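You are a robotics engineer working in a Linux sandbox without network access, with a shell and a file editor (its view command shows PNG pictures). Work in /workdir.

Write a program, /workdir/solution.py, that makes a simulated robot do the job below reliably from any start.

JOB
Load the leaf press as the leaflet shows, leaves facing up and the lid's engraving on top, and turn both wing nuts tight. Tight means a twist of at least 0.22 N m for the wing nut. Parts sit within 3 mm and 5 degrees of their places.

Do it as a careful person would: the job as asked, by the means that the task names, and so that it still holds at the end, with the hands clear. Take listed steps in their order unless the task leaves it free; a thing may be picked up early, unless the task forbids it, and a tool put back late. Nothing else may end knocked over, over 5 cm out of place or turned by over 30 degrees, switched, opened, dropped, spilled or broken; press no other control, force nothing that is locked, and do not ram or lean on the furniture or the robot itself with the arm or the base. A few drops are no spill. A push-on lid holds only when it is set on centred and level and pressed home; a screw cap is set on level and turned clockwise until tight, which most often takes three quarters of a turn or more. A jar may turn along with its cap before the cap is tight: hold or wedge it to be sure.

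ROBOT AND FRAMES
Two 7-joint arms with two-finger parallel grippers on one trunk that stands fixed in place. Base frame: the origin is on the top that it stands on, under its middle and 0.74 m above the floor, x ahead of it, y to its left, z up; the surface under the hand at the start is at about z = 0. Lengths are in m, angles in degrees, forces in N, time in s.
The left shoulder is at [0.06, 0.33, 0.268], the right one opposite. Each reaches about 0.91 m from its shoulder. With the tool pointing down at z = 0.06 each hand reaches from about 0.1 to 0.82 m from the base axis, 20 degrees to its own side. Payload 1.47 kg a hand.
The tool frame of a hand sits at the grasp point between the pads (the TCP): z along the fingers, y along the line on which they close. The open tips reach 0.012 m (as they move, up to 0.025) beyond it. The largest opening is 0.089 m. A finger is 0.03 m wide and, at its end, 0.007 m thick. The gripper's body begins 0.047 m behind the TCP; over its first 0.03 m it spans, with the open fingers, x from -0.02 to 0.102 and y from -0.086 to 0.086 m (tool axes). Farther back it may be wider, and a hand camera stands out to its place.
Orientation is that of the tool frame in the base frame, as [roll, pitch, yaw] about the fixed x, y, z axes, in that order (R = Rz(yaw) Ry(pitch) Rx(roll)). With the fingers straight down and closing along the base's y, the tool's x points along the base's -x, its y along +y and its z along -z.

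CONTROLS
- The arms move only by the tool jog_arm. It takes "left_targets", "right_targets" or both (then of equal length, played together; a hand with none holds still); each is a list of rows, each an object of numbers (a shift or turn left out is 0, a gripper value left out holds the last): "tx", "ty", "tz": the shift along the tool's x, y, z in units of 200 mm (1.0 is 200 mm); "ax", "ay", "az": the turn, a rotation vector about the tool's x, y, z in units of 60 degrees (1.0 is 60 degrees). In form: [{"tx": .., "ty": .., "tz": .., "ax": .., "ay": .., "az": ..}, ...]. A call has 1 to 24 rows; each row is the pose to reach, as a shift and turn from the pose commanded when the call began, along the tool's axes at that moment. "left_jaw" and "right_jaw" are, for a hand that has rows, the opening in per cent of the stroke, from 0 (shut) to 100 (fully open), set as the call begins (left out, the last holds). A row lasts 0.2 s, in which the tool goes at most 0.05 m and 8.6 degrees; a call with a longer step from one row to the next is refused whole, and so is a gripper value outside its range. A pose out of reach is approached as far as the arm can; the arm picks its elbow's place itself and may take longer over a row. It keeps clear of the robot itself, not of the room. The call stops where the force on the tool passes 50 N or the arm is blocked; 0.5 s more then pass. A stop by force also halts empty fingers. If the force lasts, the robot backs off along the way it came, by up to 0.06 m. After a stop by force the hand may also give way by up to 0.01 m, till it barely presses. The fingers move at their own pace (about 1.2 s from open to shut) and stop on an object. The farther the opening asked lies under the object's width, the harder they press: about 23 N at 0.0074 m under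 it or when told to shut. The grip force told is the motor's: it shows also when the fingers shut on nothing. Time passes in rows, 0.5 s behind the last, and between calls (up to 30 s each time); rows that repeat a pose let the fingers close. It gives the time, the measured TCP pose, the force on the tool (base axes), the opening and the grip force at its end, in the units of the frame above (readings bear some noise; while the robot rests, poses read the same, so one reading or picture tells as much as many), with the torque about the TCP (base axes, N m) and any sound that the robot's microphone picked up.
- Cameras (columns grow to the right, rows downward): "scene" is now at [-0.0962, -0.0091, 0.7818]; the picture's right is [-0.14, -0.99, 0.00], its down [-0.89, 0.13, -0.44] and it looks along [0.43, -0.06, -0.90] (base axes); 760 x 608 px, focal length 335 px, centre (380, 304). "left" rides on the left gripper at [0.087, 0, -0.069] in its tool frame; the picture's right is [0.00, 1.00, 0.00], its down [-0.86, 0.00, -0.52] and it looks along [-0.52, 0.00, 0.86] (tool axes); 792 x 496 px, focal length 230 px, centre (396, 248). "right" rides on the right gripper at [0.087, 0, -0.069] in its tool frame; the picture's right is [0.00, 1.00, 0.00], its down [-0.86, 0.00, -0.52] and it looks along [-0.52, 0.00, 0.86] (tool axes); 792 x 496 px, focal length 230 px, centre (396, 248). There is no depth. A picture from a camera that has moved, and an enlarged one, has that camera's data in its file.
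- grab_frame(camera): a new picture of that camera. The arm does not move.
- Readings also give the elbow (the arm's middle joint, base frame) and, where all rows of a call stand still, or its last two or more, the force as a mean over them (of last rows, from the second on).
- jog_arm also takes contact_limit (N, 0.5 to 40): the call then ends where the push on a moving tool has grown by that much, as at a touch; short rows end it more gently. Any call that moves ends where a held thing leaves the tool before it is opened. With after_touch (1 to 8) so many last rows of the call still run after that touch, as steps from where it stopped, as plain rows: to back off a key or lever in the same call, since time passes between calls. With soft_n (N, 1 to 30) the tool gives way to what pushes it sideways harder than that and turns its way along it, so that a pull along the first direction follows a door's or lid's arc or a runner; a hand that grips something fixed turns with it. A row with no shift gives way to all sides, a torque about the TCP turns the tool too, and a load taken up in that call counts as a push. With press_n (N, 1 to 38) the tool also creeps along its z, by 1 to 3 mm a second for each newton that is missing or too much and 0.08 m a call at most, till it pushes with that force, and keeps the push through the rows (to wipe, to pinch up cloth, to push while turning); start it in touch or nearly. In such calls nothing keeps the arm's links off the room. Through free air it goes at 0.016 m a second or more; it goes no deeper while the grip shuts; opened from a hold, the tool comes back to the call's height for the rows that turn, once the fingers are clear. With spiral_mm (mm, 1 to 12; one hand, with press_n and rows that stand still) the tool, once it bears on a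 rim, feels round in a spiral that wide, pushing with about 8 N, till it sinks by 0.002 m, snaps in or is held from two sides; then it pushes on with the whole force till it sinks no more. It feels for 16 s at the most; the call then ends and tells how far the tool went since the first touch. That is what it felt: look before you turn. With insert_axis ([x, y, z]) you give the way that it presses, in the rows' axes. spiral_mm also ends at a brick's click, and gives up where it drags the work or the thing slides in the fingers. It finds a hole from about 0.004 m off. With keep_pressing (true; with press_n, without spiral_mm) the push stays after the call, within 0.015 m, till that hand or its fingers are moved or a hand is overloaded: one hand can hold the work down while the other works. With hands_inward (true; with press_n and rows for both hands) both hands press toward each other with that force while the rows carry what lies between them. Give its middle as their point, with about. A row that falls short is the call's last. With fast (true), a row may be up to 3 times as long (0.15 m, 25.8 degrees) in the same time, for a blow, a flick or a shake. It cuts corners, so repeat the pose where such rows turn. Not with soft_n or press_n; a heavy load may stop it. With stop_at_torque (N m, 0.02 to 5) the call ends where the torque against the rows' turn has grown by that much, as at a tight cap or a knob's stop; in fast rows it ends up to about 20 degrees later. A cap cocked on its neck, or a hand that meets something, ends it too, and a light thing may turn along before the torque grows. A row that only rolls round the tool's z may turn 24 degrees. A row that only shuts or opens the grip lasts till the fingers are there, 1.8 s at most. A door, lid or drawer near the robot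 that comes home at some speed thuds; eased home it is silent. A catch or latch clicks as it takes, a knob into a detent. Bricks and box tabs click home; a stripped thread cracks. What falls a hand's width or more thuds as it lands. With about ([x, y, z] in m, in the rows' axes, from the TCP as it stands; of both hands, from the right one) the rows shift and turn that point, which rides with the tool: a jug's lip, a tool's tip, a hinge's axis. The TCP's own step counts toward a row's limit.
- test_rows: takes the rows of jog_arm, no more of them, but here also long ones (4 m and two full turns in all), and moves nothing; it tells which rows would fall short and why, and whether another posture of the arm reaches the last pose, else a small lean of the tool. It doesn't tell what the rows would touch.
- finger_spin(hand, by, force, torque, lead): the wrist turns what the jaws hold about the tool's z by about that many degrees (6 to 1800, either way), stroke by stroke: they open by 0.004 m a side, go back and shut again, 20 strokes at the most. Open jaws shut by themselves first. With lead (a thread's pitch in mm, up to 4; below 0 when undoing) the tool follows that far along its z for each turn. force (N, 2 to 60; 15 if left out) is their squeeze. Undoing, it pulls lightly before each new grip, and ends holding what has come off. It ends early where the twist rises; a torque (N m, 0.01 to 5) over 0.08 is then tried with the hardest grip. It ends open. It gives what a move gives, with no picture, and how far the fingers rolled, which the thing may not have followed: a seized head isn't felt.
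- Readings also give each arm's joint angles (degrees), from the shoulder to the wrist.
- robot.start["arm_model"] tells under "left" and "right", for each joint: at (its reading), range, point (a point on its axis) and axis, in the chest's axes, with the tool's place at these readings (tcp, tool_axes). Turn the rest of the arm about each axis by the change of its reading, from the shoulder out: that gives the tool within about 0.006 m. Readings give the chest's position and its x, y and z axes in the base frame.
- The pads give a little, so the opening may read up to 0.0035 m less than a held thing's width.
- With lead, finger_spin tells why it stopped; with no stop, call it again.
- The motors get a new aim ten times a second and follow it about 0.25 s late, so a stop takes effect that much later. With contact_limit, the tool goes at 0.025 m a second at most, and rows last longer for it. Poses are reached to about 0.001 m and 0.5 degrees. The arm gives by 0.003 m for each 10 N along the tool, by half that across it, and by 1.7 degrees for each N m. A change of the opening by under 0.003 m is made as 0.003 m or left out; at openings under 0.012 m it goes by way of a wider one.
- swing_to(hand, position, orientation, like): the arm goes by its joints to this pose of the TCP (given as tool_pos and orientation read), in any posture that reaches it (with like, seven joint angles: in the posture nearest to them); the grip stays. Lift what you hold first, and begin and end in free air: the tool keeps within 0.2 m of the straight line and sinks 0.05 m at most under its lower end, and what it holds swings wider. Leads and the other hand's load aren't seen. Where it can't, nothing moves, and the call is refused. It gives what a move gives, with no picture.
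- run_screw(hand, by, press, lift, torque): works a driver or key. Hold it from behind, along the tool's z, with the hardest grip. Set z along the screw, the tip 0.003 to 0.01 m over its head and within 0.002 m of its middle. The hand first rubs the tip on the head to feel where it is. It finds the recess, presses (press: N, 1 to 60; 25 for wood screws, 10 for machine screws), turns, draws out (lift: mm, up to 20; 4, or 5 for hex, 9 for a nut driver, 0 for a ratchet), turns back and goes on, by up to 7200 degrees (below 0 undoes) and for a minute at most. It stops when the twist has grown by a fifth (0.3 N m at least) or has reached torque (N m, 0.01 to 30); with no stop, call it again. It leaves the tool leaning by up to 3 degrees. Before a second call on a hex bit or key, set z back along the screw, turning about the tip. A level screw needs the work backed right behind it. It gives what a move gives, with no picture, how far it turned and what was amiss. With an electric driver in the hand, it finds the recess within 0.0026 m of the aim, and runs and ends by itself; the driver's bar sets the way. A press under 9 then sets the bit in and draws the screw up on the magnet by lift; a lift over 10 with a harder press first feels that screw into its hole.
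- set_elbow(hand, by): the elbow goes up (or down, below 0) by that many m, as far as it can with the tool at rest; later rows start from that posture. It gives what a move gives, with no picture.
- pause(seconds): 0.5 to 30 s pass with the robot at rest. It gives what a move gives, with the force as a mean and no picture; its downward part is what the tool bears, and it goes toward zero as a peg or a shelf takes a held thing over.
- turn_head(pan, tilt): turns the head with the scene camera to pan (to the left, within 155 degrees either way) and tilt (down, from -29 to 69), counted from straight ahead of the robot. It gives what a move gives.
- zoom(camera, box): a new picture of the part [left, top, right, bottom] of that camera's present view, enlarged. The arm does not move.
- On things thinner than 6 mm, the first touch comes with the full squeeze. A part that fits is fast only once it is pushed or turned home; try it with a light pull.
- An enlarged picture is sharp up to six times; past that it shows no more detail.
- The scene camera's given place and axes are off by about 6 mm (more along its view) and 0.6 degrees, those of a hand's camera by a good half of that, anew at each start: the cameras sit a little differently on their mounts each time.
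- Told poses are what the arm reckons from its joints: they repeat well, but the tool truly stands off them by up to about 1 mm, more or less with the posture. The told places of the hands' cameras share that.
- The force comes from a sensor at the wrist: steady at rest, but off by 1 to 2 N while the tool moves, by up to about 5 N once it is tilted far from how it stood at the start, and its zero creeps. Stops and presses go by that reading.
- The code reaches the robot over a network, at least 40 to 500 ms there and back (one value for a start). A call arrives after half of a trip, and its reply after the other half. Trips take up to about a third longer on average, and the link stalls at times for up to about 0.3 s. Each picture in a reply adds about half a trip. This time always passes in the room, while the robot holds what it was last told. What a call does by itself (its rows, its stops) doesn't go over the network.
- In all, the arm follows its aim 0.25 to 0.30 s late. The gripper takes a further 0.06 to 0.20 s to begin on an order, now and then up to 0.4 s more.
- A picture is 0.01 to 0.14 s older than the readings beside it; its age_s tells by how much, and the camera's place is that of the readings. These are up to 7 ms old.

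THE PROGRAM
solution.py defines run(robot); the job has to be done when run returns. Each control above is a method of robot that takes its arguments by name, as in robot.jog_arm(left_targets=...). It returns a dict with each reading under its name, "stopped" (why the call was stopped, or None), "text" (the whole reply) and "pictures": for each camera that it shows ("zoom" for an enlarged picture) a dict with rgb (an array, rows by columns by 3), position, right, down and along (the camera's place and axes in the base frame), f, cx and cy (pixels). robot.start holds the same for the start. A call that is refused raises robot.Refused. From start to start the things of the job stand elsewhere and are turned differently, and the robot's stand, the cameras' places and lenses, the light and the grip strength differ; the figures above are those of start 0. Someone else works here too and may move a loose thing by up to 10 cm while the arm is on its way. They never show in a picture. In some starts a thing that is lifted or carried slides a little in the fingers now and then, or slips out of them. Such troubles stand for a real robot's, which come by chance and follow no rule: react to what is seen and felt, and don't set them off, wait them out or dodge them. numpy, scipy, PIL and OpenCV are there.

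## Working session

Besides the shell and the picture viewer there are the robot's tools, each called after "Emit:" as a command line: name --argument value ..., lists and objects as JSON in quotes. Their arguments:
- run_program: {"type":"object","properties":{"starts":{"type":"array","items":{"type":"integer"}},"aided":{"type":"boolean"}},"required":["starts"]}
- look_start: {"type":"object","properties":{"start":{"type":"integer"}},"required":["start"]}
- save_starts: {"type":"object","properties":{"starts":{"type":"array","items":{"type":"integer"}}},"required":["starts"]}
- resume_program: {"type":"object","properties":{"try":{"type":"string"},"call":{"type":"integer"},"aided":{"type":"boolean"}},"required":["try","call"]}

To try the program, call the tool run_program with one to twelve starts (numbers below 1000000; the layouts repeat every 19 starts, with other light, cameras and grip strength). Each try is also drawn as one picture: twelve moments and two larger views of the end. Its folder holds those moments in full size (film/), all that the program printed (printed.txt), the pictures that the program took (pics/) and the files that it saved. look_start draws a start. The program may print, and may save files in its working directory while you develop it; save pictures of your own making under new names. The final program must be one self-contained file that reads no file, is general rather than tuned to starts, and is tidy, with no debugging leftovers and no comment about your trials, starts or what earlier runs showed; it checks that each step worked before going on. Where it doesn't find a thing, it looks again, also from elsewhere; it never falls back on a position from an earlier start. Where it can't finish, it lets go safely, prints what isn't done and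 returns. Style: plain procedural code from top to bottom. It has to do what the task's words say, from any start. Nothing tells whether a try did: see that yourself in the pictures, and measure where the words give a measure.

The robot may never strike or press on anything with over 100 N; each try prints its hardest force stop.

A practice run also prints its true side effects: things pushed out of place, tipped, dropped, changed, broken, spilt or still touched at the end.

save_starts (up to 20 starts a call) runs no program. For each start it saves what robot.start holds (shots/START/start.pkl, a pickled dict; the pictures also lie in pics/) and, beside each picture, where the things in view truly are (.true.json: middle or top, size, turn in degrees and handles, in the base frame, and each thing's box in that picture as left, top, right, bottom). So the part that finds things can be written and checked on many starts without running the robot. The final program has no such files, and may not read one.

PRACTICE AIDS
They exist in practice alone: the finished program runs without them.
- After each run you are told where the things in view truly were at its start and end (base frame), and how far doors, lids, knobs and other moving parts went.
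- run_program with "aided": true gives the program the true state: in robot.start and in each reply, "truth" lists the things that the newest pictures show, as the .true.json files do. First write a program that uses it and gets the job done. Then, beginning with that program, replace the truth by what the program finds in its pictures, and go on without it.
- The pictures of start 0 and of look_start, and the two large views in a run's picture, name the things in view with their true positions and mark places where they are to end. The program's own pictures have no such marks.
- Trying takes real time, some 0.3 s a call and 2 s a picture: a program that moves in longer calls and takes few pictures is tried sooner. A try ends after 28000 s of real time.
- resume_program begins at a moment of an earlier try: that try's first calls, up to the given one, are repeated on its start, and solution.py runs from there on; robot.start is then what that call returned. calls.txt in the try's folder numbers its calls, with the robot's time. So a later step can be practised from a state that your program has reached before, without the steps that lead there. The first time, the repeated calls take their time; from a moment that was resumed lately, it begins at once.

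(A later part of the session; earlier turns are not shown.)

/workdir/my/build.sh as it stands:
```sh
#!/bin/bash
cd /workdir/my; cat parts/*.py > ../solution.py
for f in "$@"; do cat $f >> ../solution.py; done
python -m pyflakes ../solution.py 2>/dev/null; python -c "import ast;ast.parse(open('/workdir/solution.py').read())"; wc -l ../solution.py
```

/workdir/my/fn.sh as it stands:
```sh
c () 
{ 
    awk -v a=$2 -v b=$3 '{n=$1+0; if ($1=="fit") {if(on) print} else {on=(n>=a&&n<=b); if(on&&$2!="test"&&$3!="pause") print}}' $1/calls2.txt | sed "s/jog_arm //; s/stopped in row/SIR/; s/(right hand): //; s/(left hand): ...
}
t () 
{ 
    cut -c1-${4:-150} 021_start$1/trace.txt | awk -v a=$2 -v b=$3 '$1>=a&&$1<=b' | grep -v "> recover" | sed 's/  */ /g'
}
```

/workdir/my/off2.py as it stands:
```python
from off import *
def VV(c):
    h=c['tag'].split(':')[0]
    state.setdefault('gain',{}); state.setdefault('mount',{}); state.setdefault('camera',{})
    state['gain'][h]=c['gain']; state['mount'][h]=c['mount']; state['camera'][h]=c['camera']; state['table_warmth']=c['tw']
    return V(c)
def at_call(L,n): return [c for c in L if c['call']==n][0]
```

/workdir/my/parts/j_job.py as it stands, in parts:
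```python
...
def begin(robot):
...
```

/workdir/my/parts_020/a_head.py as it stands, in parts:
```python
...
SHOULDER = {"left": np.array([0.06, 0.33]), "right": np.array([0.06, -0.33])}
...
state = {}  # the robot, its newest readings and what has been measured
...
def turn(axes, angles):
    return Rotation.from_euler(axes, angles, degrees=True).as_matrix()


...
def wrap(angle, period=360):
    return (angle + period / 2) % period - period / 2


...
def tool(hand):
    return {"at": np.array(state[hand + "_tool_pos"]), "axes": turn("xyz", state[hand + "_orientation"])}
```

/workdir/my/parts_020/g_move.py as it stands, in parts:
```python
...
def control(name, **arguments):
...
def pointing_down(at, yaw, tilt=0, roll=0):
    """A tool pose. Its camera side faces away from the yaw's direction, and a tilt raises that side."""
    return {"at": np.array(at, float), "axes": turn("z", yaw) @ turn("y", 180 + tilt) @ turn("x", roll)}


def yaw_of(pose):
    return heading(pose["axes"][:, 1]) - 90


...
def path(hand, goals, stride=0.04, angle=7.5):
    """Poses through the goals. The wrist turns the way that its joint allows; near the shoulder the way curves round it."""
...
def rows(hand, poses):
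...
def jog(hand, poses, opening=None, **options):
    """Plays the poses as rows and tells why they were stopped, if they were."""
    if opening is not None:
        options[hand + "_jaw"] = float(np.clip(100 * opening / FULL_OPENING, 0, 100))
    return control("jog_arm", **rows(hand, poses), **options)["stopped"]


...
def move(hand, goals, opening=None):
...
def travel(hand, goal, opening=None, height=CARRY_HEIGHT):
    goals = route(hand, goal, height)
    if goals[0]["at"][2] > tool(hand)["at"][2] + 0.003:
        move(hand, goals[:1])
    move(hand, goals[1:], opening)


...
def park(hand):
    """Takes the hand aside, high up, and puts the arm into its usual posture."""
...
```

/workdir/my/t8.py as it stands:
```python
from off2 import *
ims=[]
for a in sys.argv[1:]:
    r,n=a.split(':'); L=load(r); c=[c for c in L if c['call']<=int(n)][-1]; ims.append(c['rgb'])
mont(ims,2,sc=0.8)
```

```bash
cd /workdir/my; cat > res.py <<'E'
def _main(robot):
    begin(robot); state['turning_line']=0.38
    park('left'); park('right')
    def swing(hand,pose,like):
        try: r=control("swing_to", hand=hand, position=pose["at"].tolist(), like=[float(a) for a in like], orientation=Rotation.from_matrix(pose["axes"]).as_euler("xyz", degrees=True).tolist()); print('swing',r['time'],np.round(state[hand+'_joint angles']),state[hand+'_elbow'])
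        except Trouble as t: print(t)
    def table(hand,foot,rs,bs,hub):
        why={}
        for b in bs:
            for r in rs:
                o=''
                for yaw in range(0,360,30):
                    p=np.r_[foot+r*turn('z',b)[:2,0],0.035]
                    h=hub(b)
                    goals=[pointing_down(h,yaw),pointing_down(np.r_[p[:2],0.13],yaw),pointing_down(p,yaw)]
                    t=control('test_rows',**rows(hand,path(hand,goals,0.2,45)))['text']
                    ok='every row' in t
                    o+='+' if ok else 'o' if 'another posture' in t else '.'
                    if not ok: k=t.split(': ')[2][:40] if t.count(': ')>1 else t[:60]; why[k]=why.get(k,0)+1
                print(hand,b,r,o)
        print(why)
    R=SHOULDER['right']
    def jit(hand,p,yaw):
        travel(hand,pointing_down(p,yaw)); E=[]
        for k in range(8):
            q=pointing_down(np.array(p)+[0.001*(k%3-1),0.001*(k%2),0.002*(k%2)],yaw); move(hand,[q]); E.append((tool(hand)['at']-q['at'])*1e3)
        print('jit',np.round(np.std(E,0),2),np.round(np.mean(E,0),2),np.round(state[hand+'_joint angles']))
    jit('right',[0.33,-0.3,0.13],-90)
    travel('right',pointing_down([0.3,-0.55,0.22],-90))
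    table('right',R,(0.13,0.16),(-60,0,60),lambda b:np.r_[R+0.3*turn('z',b/2)[:2,0],0.13])
    swing('right',pointing_down([0.3,-0.55,0.22],-90),[-42,0,0,120,172,-65,45])
    table('right',R,(0.1,0.13,0.16),(-60,0,60),lambda b:np.r_[R+0.3*turn('z',b/2)[:2,0],0.13])
    def go(p,yaw):
        pose=pointing_down(p,yaw)
        for part in np.array_split([{"at":tool('right')['at']+(pose['at']-tool('right')['at'])*k/20,"axes":turn('z',wrap(yaw-yaw_of(tool('right')))*k/20)@tool('right')['axes']} for k in range(1,21)],1): print(jog('right',list(part)+[pose]*2),np.round(tool('right')['at'],4),np.round(state['right_joint angles']))
    go([0.33,-0.3,0.13],-90); E=[]
    for k in range(8):
        q=pointing_down(np.array([0.33,-0.3,0.13])+[0.001*(k%3-1),0.001*(k%2),0.002*(k%2)],-90); jog('right',[q]*3); E.append((tool('right')['at']-q['at'])*1e3)
    print('jit',np.round(np.std(E,0),2),np.round(np.mean(E,0),2),np.round(state['right_joint angles']))
    go([0.2,-0.33,0.1],-90); go([0.17,-0.4,0.1],-120); go([0.33,-0.4,0.13],-180); go([0.4,-0.2,0.13],-120); go([0.3,-0.55,0.22],-90)
    for pk,like in (([0.2,-0.68,0.34],[-68,-10,0,130,0,60,-158]),([0.25,-0.78,0.28],[-67,0,0,110,0,70,-158]),([0.06,-0.8,0.28],[-90,0,0,110,0,70,-170])):
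        swing('right',pointing_down(pk,-90),like)
        travel('left',pointing_down([0.33,-0.1,0.2],180))
        table('left',R,(0.11,0.14),(0,40,80),lambda b:np.array([0.32,-0.2,0.13]))
E
./build.sh dev.py res.py
```

```text
1818 ../solution.py
```

Emit:
run_program --starts '[17]' --aided true

```text
start 17: the program ran to its end; ended at 116 s after 432 calls; force stops 0; side effects: none; picture: runs/024_start17/film.png
truly, at the start (base frame, m): press base middle [0.4, -0.261, 0.041], turned -45.0 degrees; felt pad middle [0.443, -0.07, 0.024], turned -89.0 degrees; red leaf blotter middle [0.349, -0.495, 0.024], turned -89.0 degrees; yellow leaf blotter middle [0.247, -0.072, 0.024], turned -89.0 degrees; green leaf blotter middle [0.447, -0.494, 0.024], turned -89.0 degrees; felt pad middle [0.251, -0.496, 0.024], turned -89.0 degrees; press lid middle [0.345, -0.071, 0.027], turned -89.0 degrees; steel washer middle [0.252, -0.258, 0.02], turned -89.0 degrees; steel washer middle [0.252, -0.31, 0.02], turned -89.0 degrees; wing nut middle [0.144, -0.451, 0.007], turned 143.0 degrees; wing nut middle [0.143, -0.515, 0.007], turned -31.0 degrees; letter n block middle [0.4, 0.068, 0.021], turned -84.0 degrees; leaf press leaflet middle [0.619, -0.274, 0.133], turned -91.0 degrees; letter y block middle [0.325, 0.068, 0.021], turned -84.0 degrees; letter o block middle [0.4, 0.13, 0.021], turned -95.0 degrees; teal project board middle [0.347, -0.283, 0.011], turned -89.0 degrees
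truly, at the end (base frame, m): press base middle [0.4, -0.261, 0.041], turned -45.0 degrees; felt pad middle [0.443, -0.07, 0.024], turned -89.0 degrees; red leaf blotter middle [0.349, -0.495, 0.024], turned -89.0 degrees; yellow leaf blotter middle [0.247, -0.072, 0.024], turned -89.0 degrees; green leaf blotter middle [0.447, -0.494, 0.024], turned -89.0 degrees; felt pad middle [0.251, -0.496, 0.024], turned -89.0 degrees; press lid middle [0.345, -0.071, 0.027], turned -89.0 degrees; steel washer middle [0.252, -0.258, 0.02], turned -89.0 degrees; steel washer middle [0.252, -0.31, 0.02], turned -89.0 degrees; letter y block middle [0.325, 0.068, 0.021], turned -84.0 degrees; letter n block middle [0.4, 0.068, 0.021], turned -84.0 degrees; letter h block middle [0.25, 0.068, 0.021], turned -95.0 degrees; teal project board middle [0.347, -0.283, 0.011], turned -89.0 degrees; green leaf block middle [0.325, 0.13, 0.021], turned -84.0 degrees; letter o block middle [0.4, 0.13, 0.021], turned -95.0 degrees; thumb nut middle [0.25, 0.13, 0.017], turned 90.0 degrees
jit [0.39 0.48 0.36] [-0.    0.09  0.02] [-17. -36.  25. 163.  18.  52. -98.]
right -60 0.13 ..oooo..o...
right -60 0.16 oooooooooo.o
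right 0 0.13 .....ooo....
right 0 0.16 .oo.ooooo.oo
right 60 0.13 .......ooo..
right 60 0.16 oo.ooooooooo
{"the arm would meet the robot's body; sho": 28, 'joint 2, 4 at its end (1 is at the shoul': 41, 'joint 4, 7 at its end (1 is at the shoul': 3}
swing 42.9 [-120.   15.   89.  117.  163.  -64.   67.] [0.0659, -0.4238, 0.5501]
right -60 0.1 ............
right -60 0.13 ..oooo......
right -60 0.16 oooooooooo.o
right 0 0.1 ............
right 0 0.13 .....ooo....
right 0 0.16 .oo.ooo++.++
right 60 0.1 ............
right 60 0.13 .......oooo.
right 60 0.16 ++.oooooo+++
{"the arm would meet the robot's body; sho": 99}
None [ 0.3307 -0.2996  0.1308] [-81.  18.  98. 136. 156. -49. 124.]
jit [0.63 0.5  0.44] [-0.08 -0.03 -0.08] [-82.  17.  99. 136. 157. -49. 124.]
None [ 0.2265 -0.3233  0.107 ] [-119.   28.  137.  159.  153.  -46.  132.]
None [ 0.2159 -0.3381  0.1052] [-129.   29.  141.  161.  155.  -45.  130.]
None [ 0.3305 -0.4003  0.13  ] [-93.   6.  82. 134. 172. -46. 174.]
None [ 0.4002 -0.1998  0.1294] [-31.  28.  67. 117. 148. -56. 173.]
None [ 0.2986 -0.5504  0.2208] [-115.   44.  105.  121.  136.  -78.   97.]
swing 91.4 [ -46.  -21.  -18.  118.   -6.   82. -152.] [0.0081, -0.2991, 0.5588]
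left 0 0.11 ............
left 0 0.14 ............
left 40 0.11 ............
left 40 0.14 ............
left 80 0.11 ............
left 80 0.14 ............
{'the arm would meet the other arm; short ': 72}
swing 102.2 [ -60.    2.   -7.  106.    0.   72. -157.] [0.0859, -0.3891, 0.559]
left 0 0.11 ............
left 0 0.14 ............
left 40 0.11 ............
left 40 0.14 ............
left 80 0.11 ............
left 80 0.14 .o..o..oooo.
{'the arm would meet the other arm; short ': 72}
swing 110.3 [   6.  -30.  -80.  108.  -30.   79. -156.] [-0.074, -0.395, 0.5258]
left 0 0.11 ............
left 0 0.14 .....+++....
left 40 0.11 ............
left 40 0.14 o..+..+++o..
left 80 0.11 ............
left 80 0.14 ............
{'the arm would meet the other arm; short ': 60, "the arm would meet the robot's body; sho": 5}
```

```bash
cd /workdir/runs; . ../my/fn.sh; echo == 2; t 2 380 1400 140 | grep -v "find_bolt\|measure_held\|slip_over\|= examine . nut\|examine . base" | head -64; echo == 17;  t 17 390 472 170 | grep -v "find_bolt\|measure_held\|slip_over\|= examine . nut" | head -30
```

```text
== 2
 384 587.7 = examine l lid [326.4 137.7 33. ] yaw 90.3 lean 0.0 | err [0.4 0.7] yaw 0.3 tilt 0 z [0.021, 0.033]
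 389 592.5 = fit_plate merit 1.23
 397 604.7 = pick l lid [ 0.6 -0. 8.2] yaw -270 lean 0 o 0.054 g 18.9
 416 625.8 > load_washer 0
 420 630.5 = washer_in_view [ 1.1 -2. 0. ]
 420 630.5 = examine l washer [230.2 -48.9 22. ] yaw 0.0 lean 0.0 | err [0.2 0.1] yaw -90.0 tilt 0 z [0.018, 0.022]
 426 641.0 = pick l washer [ 0.3 -0. 20.7] yaw 90 lean 0 o 0.022 g 28.3
 453 678.0 = washer_in_view [-0.6 -0.3 0. ]
 453 678.0 > load_washer 1
 457 681.6 = washer_in_view [ 0.7 -0.9 0. ]
 457 681.6 = examine l washer [ 229.9 -100.8 22. ] yaw 0.0 lean 0.0 | err [-0.1 0.2] yaw -90.0 tilt 0 z [0.018, 0.022]
 464 693.5 = pick l washer [-0.3 -0. 20.6] yaw -240 lean 0 o 0.0205 g 28.6
 480 713.5 = washer_in_view [0.5 0. 0. ]
 480 713.5 > load_nut 0
 486 717.2 > fetch_nut left
 498 730.8 = fit_nut score 150 nut [483.6 -60.4 6.6] yaw 14.4 lean 90.0 | err [-0.4 0.6] yaw -0.6 tilt 95 z [-0.005, 0.021]
 498 730.8 > tip_over left nut
 498 730.8 = tip_over False
 498 730.8 > move_nut nut
 498 730.8 !! move_nut neither hand can get at a wing nut
 498 730.8 > load_nut 0
 504 736.3 > fetch_nut left
 516 750.4 = fit_nut score 150 nut [483.6 -60.4 6.6] yaw 14.6 lean 90.0 | err [-0.4 0.6] yaw -0.4 tilt 95 z [-0.005, 0.021]
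 516 750.4 > tip_over left nut
 516 750.4 = tip_over False
 516 750.4 > move_nut nut
 516 750.4 !! move_nut neither hand can get at a wing nut
 516 750.4 > load_nut 0
 522 756.0 > fetch_nut left
 534 770.2 = fit_nut score 161 nut [483.3 -60.3 8.4] yaw 15.4 lean 94.0 | err [-0.7 0.7] yaw 0.4 tilt 95 z [-0.005, 0.021]
 534 770.2 > tip_over left nut
 534 770.2 = tip_over False
 534 770.2 > move_nut nut
 544 798.6 !! pick the fingers missed the nut
 546 801.0 > load_nut 0
 555 814.1 > fetch_nut left
 567 828.2 = fit_nut score 158 nut [486.6 -64.1 7.4] yaw 147.4 lean 85.7 | err [-0.4 0.9] yaw 0.4 tilt 86 z [-0.006, 0.02]
 567 828.2 > tip_over left nut
 567 828.2 = tip_over False
 567 828.2 > move_nut nut
 576 852.9 !! pick the fingers missed the nut
 579 856.5 > load_nut 0
 588 869.7 > fetch_nut left
 600 884.3 = fit_nut score 163 nut [484.5 -65.9 7.2] yaw -87.1 lean 87.2 | err [0.5 1.1] yaw -0.1 tilt 88 z [-0.005, 0.019]
 600 884.3 > tip_over left nut
 600 884.3 = tip_over False
 600 884.3 > move_nut nut
 610 911.6 !! pick the fingers missed the nut
 612 914.0 > load_nut 0
 622 935.6 > fetch_nut left
 634 950.0 = fit_nut score 122 nut [485. -65.2 5.3] yaw -90.2 lean 117.0 | err [1. 0.8] yaw -0.2 tilt 117 z [-0.005, 0.016]
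 634 950.0 > stand_up nut
 634 950.0 = stand_up False
 634 950.0 > move_nut nut
 642 973.4 = pick r nut [ 5.6 -0. 21.2] yaw -0 lean 0 o 0.0356 g 28.0
 643 973.4 = low_carry 0.094
 666 1012.5 = fit_nut score 150 nut [436.1 -71.2 14.3] yaw 30.0 lean 117.0 | err [0.1 0.8] yaw 1.0 tilt 117 z [0.004, 0.025]
 666 1012.5 > stand_up nut
 672 1026.5 = pick l nut [-9.2 0. 20.6] yaw -240 lean 0 o 0.0356 g 27.8
 682 1045.7 = stand_up True
 694 1056.0 = fit_nut score 70 nut [336.4 -78.5 72.5] yaw 46.6 lean 0.0 | err [0.4 0.5] yaw 0.6 tilt 0 z [0.063, 0.082]
 694 1056.0 > pick_upright left nut
 702 1068.9 = pick_upright True
 702 1068.9 > start_nut left 0
== 17
 390 608.4 = washer_in_view [0.6 0.2 0. ]
 390 608.4 > load_nut 0
 398 620.1 = examine r base [ 367.1 -282.1 24. ] yaw 90.5 lean 0.0 | err [ 0.1 -0.1] yaw -0.5 tilt 0 z [0.009, 0.073]
 398 620.1 > fetch_nut right
 411 640.5 = fit_nut score 162 nut [ 142.8 -450.1 6.6] yaw 143.4 lean 90.0 | err [-1.2 0.9] yaw 0.4 tilt 90 z [0.0, 0.014]
 411 640.5 > move_nut nut
 430 661.2 !! pick the fingers missed the nut
 432 663.6 > load_nut 0
 438 668.5 = examine r base [ 367.5 -281.8 24. ] yaw 90.5 lean 0.0 | err [0.5 0.2] yaw -0.5 tilt 0 z [0.009, 0.073]
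 438 668.5 > fetch_nut right
 450 681.8 = fit_nut score -3 nut [ 88.2 -494.3 10.6] yaw -150.7 lean 48.1 | err [ 16.2 -30.3] yaw -65.7 tilt 117 z [-0.005, 0.016]
 450 681.8 !! examine the nut isn't where it was
 450 681.8 > load_nut 0
 458 689.6 = sightings nut [72, -465, 12]:300.07 [143, -512, 12]:251.06 [522, 142, 12]:204.82 [101, -495, 12]:94.59 [136, -577, 12]:90.83
 471 711.1 = fit_nut score 126 nut [ 71.2 -463.3 5.3] yaw 94.3 lean 117.0 | err [-0.8 0.7] yaw -0.7 tilt 117 z [-0.005, 0.016]
```

```bash
cd /workdir/runs; . ../my/fn.sh; c 021_start17 411 432; echo; c 021_start2 535 546;  c 021_start2 568 578; c 021_start2 601 611; cd ../my; python t8.py 021_start2:534 021_start2:567 021_start2:600 021_start17:411
```

```text
424 646.0 right n14 {'right_jaw': 33} [159.8,-497.6,154.2] [-179.9,5.9,-109.0] F[0.5,-0.3,-0.2] T0.0 o0.0295 g0.0 J[-81,-56,17,169,19,72,30]  
425 649.2 right n13 {'right_jaw': 33} [154.1,-458.4,129.8] [180.0,9.9,-36.7] F[0.3,-0.5,-0.5] T-0.01 o0.0295 g0.1 J[-60,-57,10,174,6,72,-20]  
426 654.7 right n3 {cl: 6} [150.5,-455.8,34.2] [180.0,10.0,-36.6] F[1.0,-0.5,-0.2] T0.0 o0.0295 g0.0 J[-4,-65,-72,178,-66,74,28]  
427 657.1 right n9 {cl: 3} [149.8,-455.5,27.1] [180.0,9.9,-36.6] F[0.5,-0.7,-0.3] T-0.01 o0.0295 g0.5 J[-4,-63,-74,178,-68,72,28] SIR 9 force
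428 658.5 right n4 {} [149.8,-455.5,28.1] [180.0,9.9,-36.6] F[0.5,-0.4,-0.6] T-0.01 o0.0295 g0.0 J[-4,-63,-74,178,-68,73,28]  
429 659.9 right n1 {'right_jaw': 0} [149.8,-455.5,28.0] [180.0,10.0,-36.6] F[0.6,-0.4,-0.4] T-0.01 o0.0 g23.0 J[-4,-63,-74,178,-68,72,28]  
430 661.2 right n1 {'right_jaw': 33} [149.7,-455.5,28.0] [180.0,10.0,-36.6] F[0.5,-0.5,-0.4] T-0.01 o0.03 g0.1 J[-4,-63,-74,178,-68,72,28]  
431 662.0 right n1 {'right_jaw': 33} [149.8,-455.5,28.0] [180.0,10.0,-36.6] F[0.5,-0.6,-0.4] T-0.01 o0.03 g0.0 J[-4,-63,-74,178,-68,72,28]  
432 663.6 right n5 {} [154.2,-458.3,130.7] [179.9,9.9,-36.6] F[0.5,-0.6,-0.6] T-0.01 o0.03 g0.0 J[-2,-76,-47,170,-42,92,27]  

535 775.1 left n13 {} [435.0,209.8,264.6] [180.0,-0.3,-59.8] F[-0.6,0.4,-0.1] T0.01 o0.0335 g0.1 J[-91,36,122,126,-30,77,-16]  
536 778.3 left n13 {} [300.8,420.9,342.3] [179.9,0.4,-90.1] F[-0.7,0.5,0.1] T0.01 o0.0335 g0.0 J[-116,72,144,130,-38,114,-57]  
537 782.4 swing_to left n0 {} [300.1,420.2,340.3] [-179.9,-0.2,-90.0] F[-0.7,1.1,0.0] T0.01 o0.0335 g0.0 J[-18,-44,-2,135,-1,89,-110]  
539 787.7 right n23 {'right_jaw': 34} [475.0,-62.8,130.3] [179.9,0.1,-164.5] F[0.3,0.7,0.7] T0.01 o0.031 g0.2 J[-3,14,37,120,-11,49,-155]  
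540 791.8 right n3 {cl: 6} [474.6,-62.3,40.8] [179.9,0.1,-164.5] F[0.4,0.9,0.8] T0.01 o0.031 g0.1 J[1,25,32,122,-22,38,-147]  
541 794.2 right n9 {cl: 3} [474.6,-62.9,33.7] [180.0,0.1,-164.5] F[0.5,0.7,0.8] T0.01 o0.031 g0.0 J[2,26,31,122,-22,37,-147] SIR 9 force
542 795.6 right n4 {} [474.9,-62.6,34.6] [179.9,0.1,-164.5] F[0.4,0.7,0.4] T0.01 o0.031 g0.0 J[2,26,31,123,-22,37,-147]  
543 797.0 right n1 {'right_jaw': 0} [476.1,-63.2,37.7] [180.0,0.2,-164.6] F[-0.2,-1.6,7.5] T0.01 o0.0 g21.6 J[2,26,32,122,-22,37,-147]  
544 798.6 right n1 {'right_jaw': 34} [476.0,-63.2,37.8] [179.9,0.1,-164.5] F[0.1,0.8,0.7] T0.0 o0.0299 g0.2 J[1,26,32,122,-22,37,-147]  
545 799.4 right n1 {'right_jaw': 33} [476.1,-63.2,38.0] [179.9,0.1,-164.5] F[0.2,0.7,0.6] T0.0 o0.0299 g0.1 J[1,26,32,122,-22,37,-147]  
546 801.0 right n5 {} [474.4,-62.2,126.8] [179.9,0.0,-164.5] F[0.2,0.8,0.4] T0.0 o0.0299 g0.0 J[-4,15,38,120,-12,49,-154]  
568 834.9 left n21 {} [298.9,419.3,341.0] [180.0,-0.2,-89.8] F[-0.7,0.5,0.1] T0.02 o0.0335 g0.0 J[-2,-45,-12,134,-8,90,-100]  
569 836.0 swing_to left n0 {} [299.9,420.5,339.7] [179.9,-0.2,-89.7] F[-0.5,0.6,0.1] T0.02 o0.0335 g0.1 J[-19,-43,-1,135,-1,89,-109]  
571 841.4 right n24 {'right_jaw': 38} [480.8,-59.2,129.3] [179.9,0.1,132.3] F[0.2,0.5,0.5] T0.01 o0.0338 g0.1 J[-20,22,57,118,-24,52,-83]  
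572 845.6 right n3 {cl: 6} [479.2,-58.3,40.8] [180.0,0.1,132.5] F[-0.6,0.4,0.9] T0.01 o0.0338 g0.0 J[-13,33,48,120,-36,43,-74]  
573 848.0 right n9 {cl: 3} [479.8,-58.1,33.4] [-179.9,0.1,132.4] F[-0.2,0.7,1.2] T0.01 o0.0338 g0.1 J[-13,34,47,120,-37,42,-74] SIR 9 force
574 849.4 right n4 {} [479.7,-58.5,34.8] [-180.0,0.1,132.4] F[0.2,0.7,0.1] T0.01 o0.0338 g0.0 J[-13,34,47,120,-37,42,-74]  
575 851.0 right n1 {'right_jaw': 0} [480.1,-57.5,38.8] [180.0,0.1,132.5] F[-2.0,0.2,7.8] T-0.01 o0.0 g22.3 J[-13,33,48,120,-37,43,-74]  
576 852.9 right n1 {'right_jaw': 38} [480.0,-57.6,38.6] [180.0,0.1,132.5] F[0.2,0.6,0.4] T0.0 o0.0338 g0.1 J[-13,33,48,120,-37,43,-74]  
577 853.7 right n1 {'right_jaw': 37} [480.0,-57.6,38.6] [180.0,0.1,132.5] F[0.2,0.7,0.5] T0.0 o0.0338 g0.1 J[-13,33,48,120,-37,43,-74]  
578 855.3 right n5 {} [479.3,-58.7,126.1] [180.0,0.1,132.5] F[0.1,0.6,0.4] T0.0 o0.0338 g0.0 J[-21,23,58,118,-25,52,-82]  
601 891.0 left n21 {} [299.6,419.4,340.3] [-180.0,0.2,-90.1] F[-0.6,0.5,0.2] T0.02 o0.0335 g0.0 J[-2,-45,-12,135,-8,90,-100]  
602 892.1 swing_to left n0 {} [300.4,420.0,339.7] [-180.0,0.2,-90.1] F[-0.7,0.8,0.2] T0.01 o0.0335 g0.0 J[-18,-44,-2,135,-1,89,-109]  
604 896.3 right n17 {'right_jaw': 38} [303.8,-271.8,203.3] [180.0,0.1,-35.8] F[0.3,0.6,0.3] T0.01 o0.0338 g0.0 J[-50,-72,47,154,44,90,4]  
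605 900.0 right n16 {'right_jaw': 38} [484.8,-57.0,131.4] [-179.8,0.1,-101.9] F[0.3,0.8,0.1] T0.01 o0.0338 g0.0 J[-78,-59,92,113,61,77,95]  
606 904.4 right n3 {cl: 6} [485.1,-56.4,40.6] [-179.8,0.1,-101.9] F[0.3,0.6,0.4] T0.01 o0.0338 g0.0 J[-82,-65,102,115,71,69,92]  
607 907.1 right n9 {cl: 3} [485.3,-56.4,33.8] [-179.9,0.1,-101.9] F[0.0,0.3,0.7] T0.0 o0.0338 g0.2 J[-82,-65,103,115,72,69,91] SIR 9 force
608 908.5 right n4 {} [485.4,-56.5,34.6] [-179.8,0.1,-101.9] F[0.4,0.6,0.3] T-0.01 o0.0338 g0.1 J[-82,-65,103,115,72,69,91]  
609 910.2 right n1 {'right_jaw': 0} [486.1,-56.5,37.2] [-179.9,0.0,-101.9] F[1.1,0.3,4.2] T0.03 o0.0 g22.4 J[-82,-65,102,114,71,69,92]  
610 911.6 right n1 {'right_jaw': 38} [485.3,-56.3,35.8] [-179.9,0.0,-101.9] F[1.1,0.7,2.2] T0.02 o0.0338 g0.7 J[-82,-65,103,115,71,69,91]  
611 912.4 right n1 {'right_jaw': 37} [485.2,-56.4,35.8] [-179.9,0.0,-101.9] F[1.0,0.7,2.1] T0.02 o0.0338 g0.7 J[-82,-65,103,115,71,69,91]  
```

View /workdir/my/m.png

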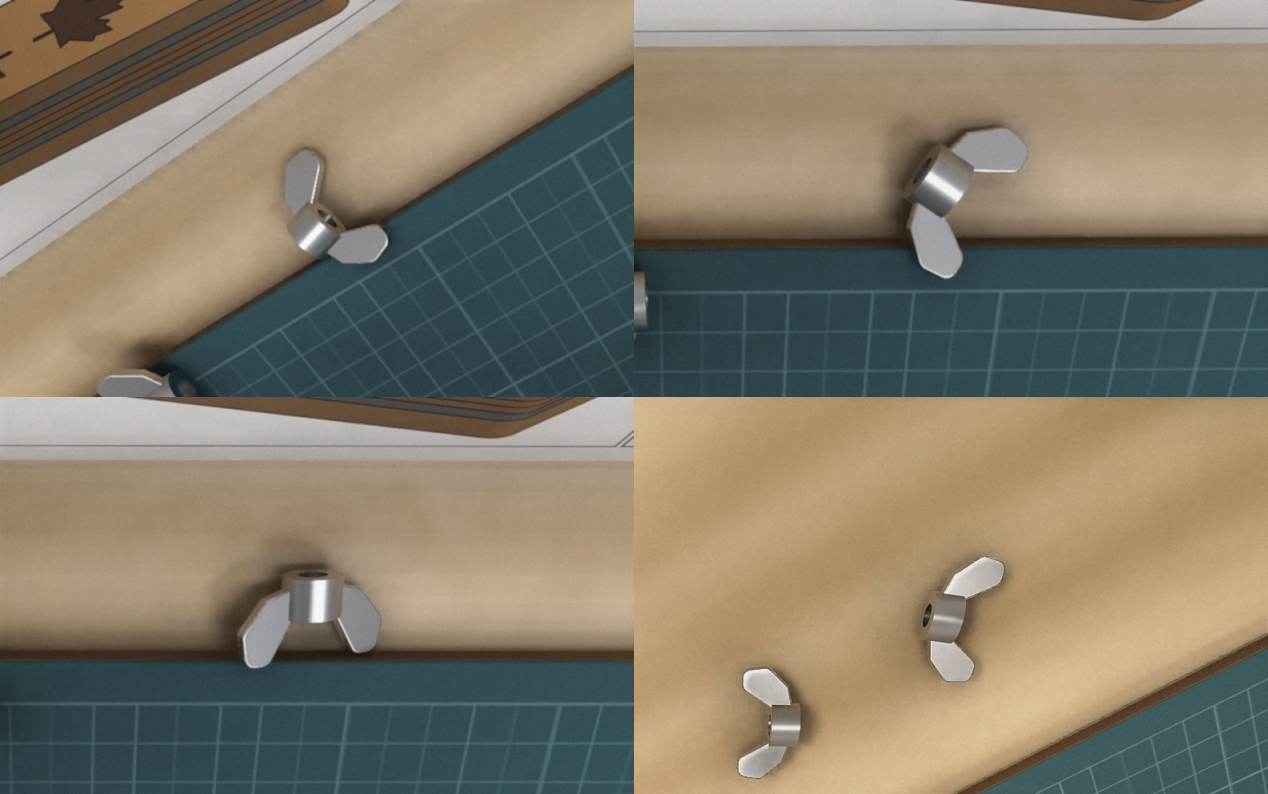

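```bash
cd /workdir/runs; python -c "import mujoco" 2>&1 | tail -1; . ../my/fn.sh; echo == 1; t 1 61 1400 150 | grep -v "measure_held\|slip_over\|= examine . nut" | head -90
```

```text
== 1
 61 115.3 = sightings felt [214, -402, 22]:0.99 [408, 26, 22]:0.98 [234, -388, 60]:0.86 [408, 6, 60]:0.85
 61 115.3 = sightings red [312, -402, 22]:0.98 [322, -386, 60]:0.83
 61 115.3 = sightings yellow [208, 24, 22]:0.96 [228, 4, 60]:0.84
 61 115.3 = sightings green [410, -400, 22]:0.99 [412, -386, 60]:0.85
 61 115.3 = sightings lid [318, 8, 60]:0.94 [308, 30, 22]:0.64
 61 115.3 = sightings washer [215, -163, 20]:0.93 [215, -215, 20]:0.92
 61 115.3 = sightings base [322, -186, 22]:0.79 [330, -190, 60]:0.69 [490, -534, 22]:0.22 [172, 164, 60]:0.20
 66 126.1 = find_bolt [ 0. -0.36] s 0.86
 67 126.1 = find_bolt [0.12 0. ] s 0.68
 67 126.1 = examine r base [ 321.2 -189.3 24. ] yaw 90.4 lean 0.0 | err [-0.8 -0.3] yaw 0.4 tilt 0 z [0.009, 0.073]
 67 126.1 = sightings nut [211, -215, 12]:270.28 [211, -162, 12]:267.83 [393, -166, 12]:266.86 [179, -277, 12]:261.78 [284, -381, 12]:145.51
 79 139.3 = fit_nut score 169 nut [ 394.5 -165.8 15.6] yaw 126.6 lean 90.0 | err [-0.5 0.2] yaw -0.4 tilt 90 z [0.009, 0.023]
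 109 177.9 = fit_nut score 169 nut [ 181.4 -277.6 15.6] yaw -25.4 lean 90.0 | err [0.4 0.4] yaw -0.4 tilt 90 z [0.009, 0.023]
 116 194.3 = examine r felt [ 215. -401.6 27. ] yaw 90.5 lean 0.0 | err [-0. 0.4] yaw 0.5 tilt 0 z [0.021, 0.027]
 124 213.8 = pick r felt [ 0.3 -0. 16.6] yaw -269 lean 0 o 0.05 g 2.8
 129 224.3 = find_bolt [0.84 0.36] s 0.72
 148 252.7 = find_bolt [ 0. -0.72] s 0.85
 149 252.7 = find_bolt [ 0.48 -0.12] s 0.68
 149 252.7 = examine r base [ 322.1 -188.9 24. ] yaw 90.5 lean 0.0 | err [0.1 0.1] yaw -0.5 tilt 0 z [0.009, 0.073]
 149 252.7 > load_layer 2
 153 258.5 = examine r red [ 313.7 -401.2 26. ] yaw 90.5 lean 0.0 | err [ 0.7 -0.2] yaw 0.5 tilt 0 z [0.021, 0.026]
 160 271.9 = pick r red [ 0.6 0. 15.4] yaw -270 lean 0 o 0.054 g 17.8
 165 282.3 = find_bolt [0.12 0.12] s 0.79
 179 301.7 = find_bolt [-0.72 -0.84] s 0.88
 180 301.7 = find_bolt [-0.84 -0.48] s 0.67
 180 301.7 = examine r base [ 321.9 -188.7 24. ] yaw 90.5 lean 0.0 | err [-0.1 0.3] yaw -0.5 tilt 0 z [0.009, 0.073]
 180 301.7 > load_layer 3
 186 316.2 = examine l yellow [211.8 23.1 26. ] yaw 90.5 lean 0.0 | err [-0.2 1.1] yaw 0.5 tilt 0 z [0.021, 0.026]
 192 321.4 = find_bolt [-0.6 -0.72] s 0.71
 193 321.4 = find_bolt [-0.72 -0.48] s 0.69
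 193 321.4 = examine l base [ 321.3 -188. 24. ] yaw 90.5 lean 0.0 | err [-0.7 1. ] yaw -0.5 tilt 0 z [0.009, 0.073]
 199 334.5 = pick l yellow [-0.1 -0. 14.9] yaw -269 lean 0 o 0.054 g 18.0
 203 340.0 = find_bolt [0. 0.] s 0.69
 222 367.0 = find_bolt [-0.6 -0.36] s 0.68
 223 367.0 = find_bolt [-0.48 -0.12] s 0.72
 223 367.0 = examine l base [ 321.7 -187.9 24. ] yaw 90.5 lean 0.0 | err [-0.3 1.1] yaw -0.5 tilt 0 z [0.009, 0.073]
 223 367.0 > load_layer 4
 230 381.6 = examine r green [ 411. -399.8 26. ] yaw 90.6 lean 0.0 | err [0. 0.2] yaw 0.6 tilt 0 z [0.021, 0.026]
 236 386.9 = find_bolt [-0.48 -0.48] s 0.72
 237 386.9 = find_bolt [-0.48 -0.12] s 0.70
 237 386.9 = examine r base [ 321.3 -189.1 24. ] yaw 90.6 lean 0.0 | err [-0.7 -0.1] yaw -0.4 tilt 0 z [0.009, 0.073]
 243 402.4 = pick r green [-0.2 0. 15.3] yaw -270 lean 0 o 0.054 g 18.2
 248 412.9 = find_bolt [0.12 0.36] s 0.79
 265 436.8 = find_bolt [-0.12 -0.48] s 0.44
 266 436.8 = find_bolt [-0.36 -0.24] s 0.64
 266 436.8 = examine r base [ 321.2 -189.1 24. ] yaw 90.6 lean 0.0 | err [-0.8 -0.1] yaw -0.4 tilt 0 z [0.009, 0.073]
 266 436.8 > load_layer 5
 273 461.5 = examine l felt [407.8 24.6 27. ] yaw 90.4 lean 0.0 | err [-0.2 0.6] yaw 0.4 tilt 0 z [0.021, 0.027]
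 279 466.5 = find_bolt [-0.24 -0.36] s 0.66
 280 466.5 = find_bolt [0.6 4.68] s 0.17
 280 466.5 !! examine the base isn't where it was
 280 466.5 > load_layer 5
 291 481.0 = sightings base [327, -191, 60]:0.98 [317, -187, 22]:0.78
 296 490.4 = find_bolt [-0.24 -0.36] s 0.46
 297 490.4 = find_bolt [-0.36 -0.24] s 0.60
 297 490.4 = examine r base [ 321.3 -189.1 24. ] yaw 90.5 lean 0.0 | err [-0.7 -0.1] yaw -0.5 tilt 0 z [0.009, 0.073]
 304 514.9 = examine l felt [407.9 24.5 27. ] yaw 90.4 lean 0.0 | err [-0.1 0.5] yaw 0.4 tilt 0 z [0.021, 0.027]
 310 519.9 = find_bolt [-0.24 -0.36] s 0.66
 311 519.9 = find_bolt [0.6 4.8] s 0.17
 311 519.9 !! examine the base isn't where it was
 311 519.9 > load_layer 5
 322 534.2 = sightings base [327, -190, 60]:0.98 [317, -186, 22]:0.78
 327 543.6 = find_bolt [-0.12 -0.36] s 0.45
 328 543.6 = find_bolt [-0.36 -0.12] s 0.57
 328 543.6 = examine r base [ 321. -189. 24.] yaw 90.6 lean 0.0 | err [-1. -0.] yaw -0.4 tilt 0 z [0.009, 0.073]
 335 567.8 = examine l felt [407.5 24.7 27. ] yaw 90.4 lean 0.0 | err [-0.5 0.7] yaw 0.4 tilt 0 z [0.021, 0.027]
 341 572.8 = find_bolt [-0.24 -0.48] s 0.67
 342 572.8 = find_bolt [3.84 1.08] s 0.15
 342 572.8 = examine l base [ 323.9 -187.5 24. ] yaw 88.7 lean 0.0 | err [1.9 1.5] yaw -2.3 tilt 0 z [0.009, 0.073]
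 348 585.7 = pick l felt [ 0.1 0. 17. ] yaw -270 lean 0 o 0.0484 g 4.0
 352 591.2 = find_bolt [ 0. -0.72] s 0.57
 481 777.3 > load_layer 5
 485 781.8 = examine l felt [407.7 24.9 27. ] yaw 90.3 lean 0.0 | err [-0.3 0.9] yaw 0.3 tilt 0 z [0.021, 0.027]
 491 786.8 = find_bolt [-0.48 -1.2 ] s 0.65
 492 786.8 = find_bolt [-0.24 -1.2 ] s 0.18
 492 786.8 = examine l base [ 321.1 -185.6 24. ] yaw 90.2 lean 0.0 | err [0.1 0.4] yaw 0.2 tilt 0 z [0.009, 0.073]
 498 799.8 = pick l felt [ 0.4 -0. 16.8] yaw -270 lean 0 o 0.0484 g 4.7
 502 805.1 = find_bolt [-0.24 0.24] s 0.57
 521 831.3 = find_bolt [0.24 0.12] s 0.64
 522 831.3 = find_bolt [-0.48 0.48] s 0.35
 522 831.3 = examine l base [ 321.3 -185.1 24. ] yaw 90.1 lean 0.0 | err [0.3 0.9] yaw 0.1 tilt 0 z [0.009, 0.073]
 522 831.3 > load_layer 6
 526 836.5 = examine l lid [309.9 23.6 33. ] yaw 90.4 lean 0.0 | err [-0.1 0.6] yaw 0.4 tilt 0 z [0.021, 0.033]
 533 848.7 = pick l lid [ 0.3 -0. 8.4] yaw -270 lean 0 o 0.054 g 18.2
 537 854.2 = find_bolt [-0.36 -0.36] s 0.72
 556 880.2 = find_bolt [0. 0.6] s 0.69
 557 880.2 = find_bolt [0. 0.72] s 0.39
 557 880.2 = examine l base [ 321.2 -185.2 24. ] yaw 90.1 lean 0.0 | err [0.2 0.8] yaw 0.1 tilt 0 z [0.009, 0.073]
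 557 880.2 > load_washer 0
 561 885.2 = washer_in_view [ 1.4 -0.2 -0. ]
```

```bash
cd /workdir/my; python t8.py 021_start1:280 021_start1:279 021_start1:342 021_start1:492 021_start1:278 021_start1:522; cd ../runs;  . ../my/fn.sh; t 1 561 1400 150 | grep -v "measure_held\|slip_over\|= examine . nut\|find_bolt" | head -50
```

```text
 561 885.2 = washer_in_view [ 1.4 -0.2 -0. ]
 561 885.2 = examine l washer [ 216.4 -163.2 22. ] yaw 0.0 lean 0.0 | err [0.4 0.8] yaw -90.0 tilt 0 z [0.018, 0.022]
 567 896.0 = pick l washer [-0.5 -0. 20.3] yaw 90 lean 0 o 0.022 g 27.8
 586 921.7 = washer_in_view [-0.1 0.5 -0. ]
 586 921.7 > load_washer 1
 590 925.5 = washer_in_view [ 2.1 -0. 0. ]
 590 925.5 = examine l washer [ 217.2 -215.1 22. ] yaw 0.0 lean 0.0 | err [0.2 0.9] yaw -90.0 tilt 0 z [0.018, 0.022]
 596 936.5 = pick l washer [ 0.3 -0. 20.3] yaw -270 lean 0 o 0.022 g 28.0
 617 966.3 = washer_in_view [-0.4 0.3 -0. ]
 617 966.3 > load_nut 0
 623 970.3 = examine l base [ 321. -185.4 24. ] yaw 90.1 lean 0.0 | err [-0. 0.6] yaw 0.1 tilt 0 z [0.009, 0.073]
 623 970.3 > fetch_nut left
 635 982.6 = fit_nut score 158 nut [ 394.3 -163.9 15.6] yaw 127.0 lean 87.8 | err [0.3 0.1] yaw 0.0 tilt 90 z [0.004, 0.027]
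 635 982.6 > tip_over left nut
 641 997.7 = tip_over True
 653 1010.9 = fit_nut score 131 nut [ 397.8 -163.3 15.6] yaw 126.9 lean 90.0 | err [0.8 0.7] yaw -0.1 tilt 117 z [0.004, 0.025]
 653 1010.9 > move_nut nut
 663 1039.7 = pick r nut [-4.5 0. 19.6] yaw -233 lean 0 o 0.0184 g 27.6
 664 1039.7 = low_carry 0.094
 686 1083.5 = fit_nut score 157 nut [ 424.6 -178.6 15.6] yaw -10.3 lean 90.0 | err [0.6 0.4] yaw -3.3 tilt 90 z [0.004, 0.027]
 686 1083.5 > tip_over left nut
 692 1097.7 = tip_over True
 704 1110.2 = fit_nut score 159 nut [ 422.1 -180.7 14.3] yaw -6.8 lean 117.0 | err [0.1 1.3] yaw 0.2 tilt 117 z [0.004, 0.025]
 704 1110.2 > stand_up nut
 710 1124.5 = pick l nut [-10.1 -0. 21.2] yaw 83 lean 0 o 0.0356 g 27.7
 720 1145.9 = stand_up True
 732 1157.2 = fit_nut score 69 nut [ 311.8 -192.2 72.5] yaw -137.1 lean 0.0 | err [0.8 0.8] yaw -0.1 tilt 0 z [0.063, 0.082]
 732 1157.2 > pick_upright left nut
 740 1171.3 = pick_upright True
 740 1171.3 > start_nut left 0
 757 1199.3 > run_down left 0
 832 1358.0 STOP stopped in row 9 (left hand): the torque grew by the amount asked; the commanded pose is now the measured one
 832 1358.0 > tighten left
 838 1364.4 = tighten True
 840 1367.1 = run_down {0: np.float64(2193.502443482928)}
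 840 1367.1 > load_nut 1
 845 1371.0 = examine l base [ 328.6 -187. 24. ] yaw 83.4 lean 0.0 | err [-0.4 1. ] yaw -0.6 tilt 0 z [0.009, 0.073]
 845 1371.0 > fetch_nut left
 875 1387.6 = fit_nut score 167 nut [ 183.1 -278.4 15.6] yaw -24.4 lean 90.0 | err [0.1 0.6] yaw 0.6 tilt 90 z [0.004, 0.027]
 875 1387.6 > tip_over left nut
 875 1387.6 = tip_over False
 875 1387.6 > move_nut nut
 958 1423.3 = pick r nut [-8.7 -0. 23.4] yaw -204 lean 10 o 0.0136 g 27.9
 959 1423.3 = low_carry 0.052
 981 1458.2 = fit_nut score 72 nut [248.9 -96.2 14.3] yaw 57.5 lean 117.0 | err [-0.1 1.8] yaw -4.5 tilt 117 z [0.004, 0.025]
 981 1458.2 !! examine the nut isn't where it was
 981 1458.2 > load_nut 1
 991 1470.5 = sightings nut [246, -96, 12]:261.45 [166, -499, 12]:37.61 [137, -399, 12]:34.19 [137, -479, 12]:30.40 [164, -399, 12]:30.28
1003 1484.6 = fit_nut score 84 nut [249.2 -97.5 14.3] yaw 58.2 lean 117.0 | err [0.2 0.5] yaw -3.8 tilt 117 z [0.004, 0.025]
1012 1511.4 = examine l base [ 328.8 -186.9 24. ] yaw 83.4 lean 0.0 | err [-0.2 1.1] yaw -0.6 tilt 0 z [0.009, 0.073]
```

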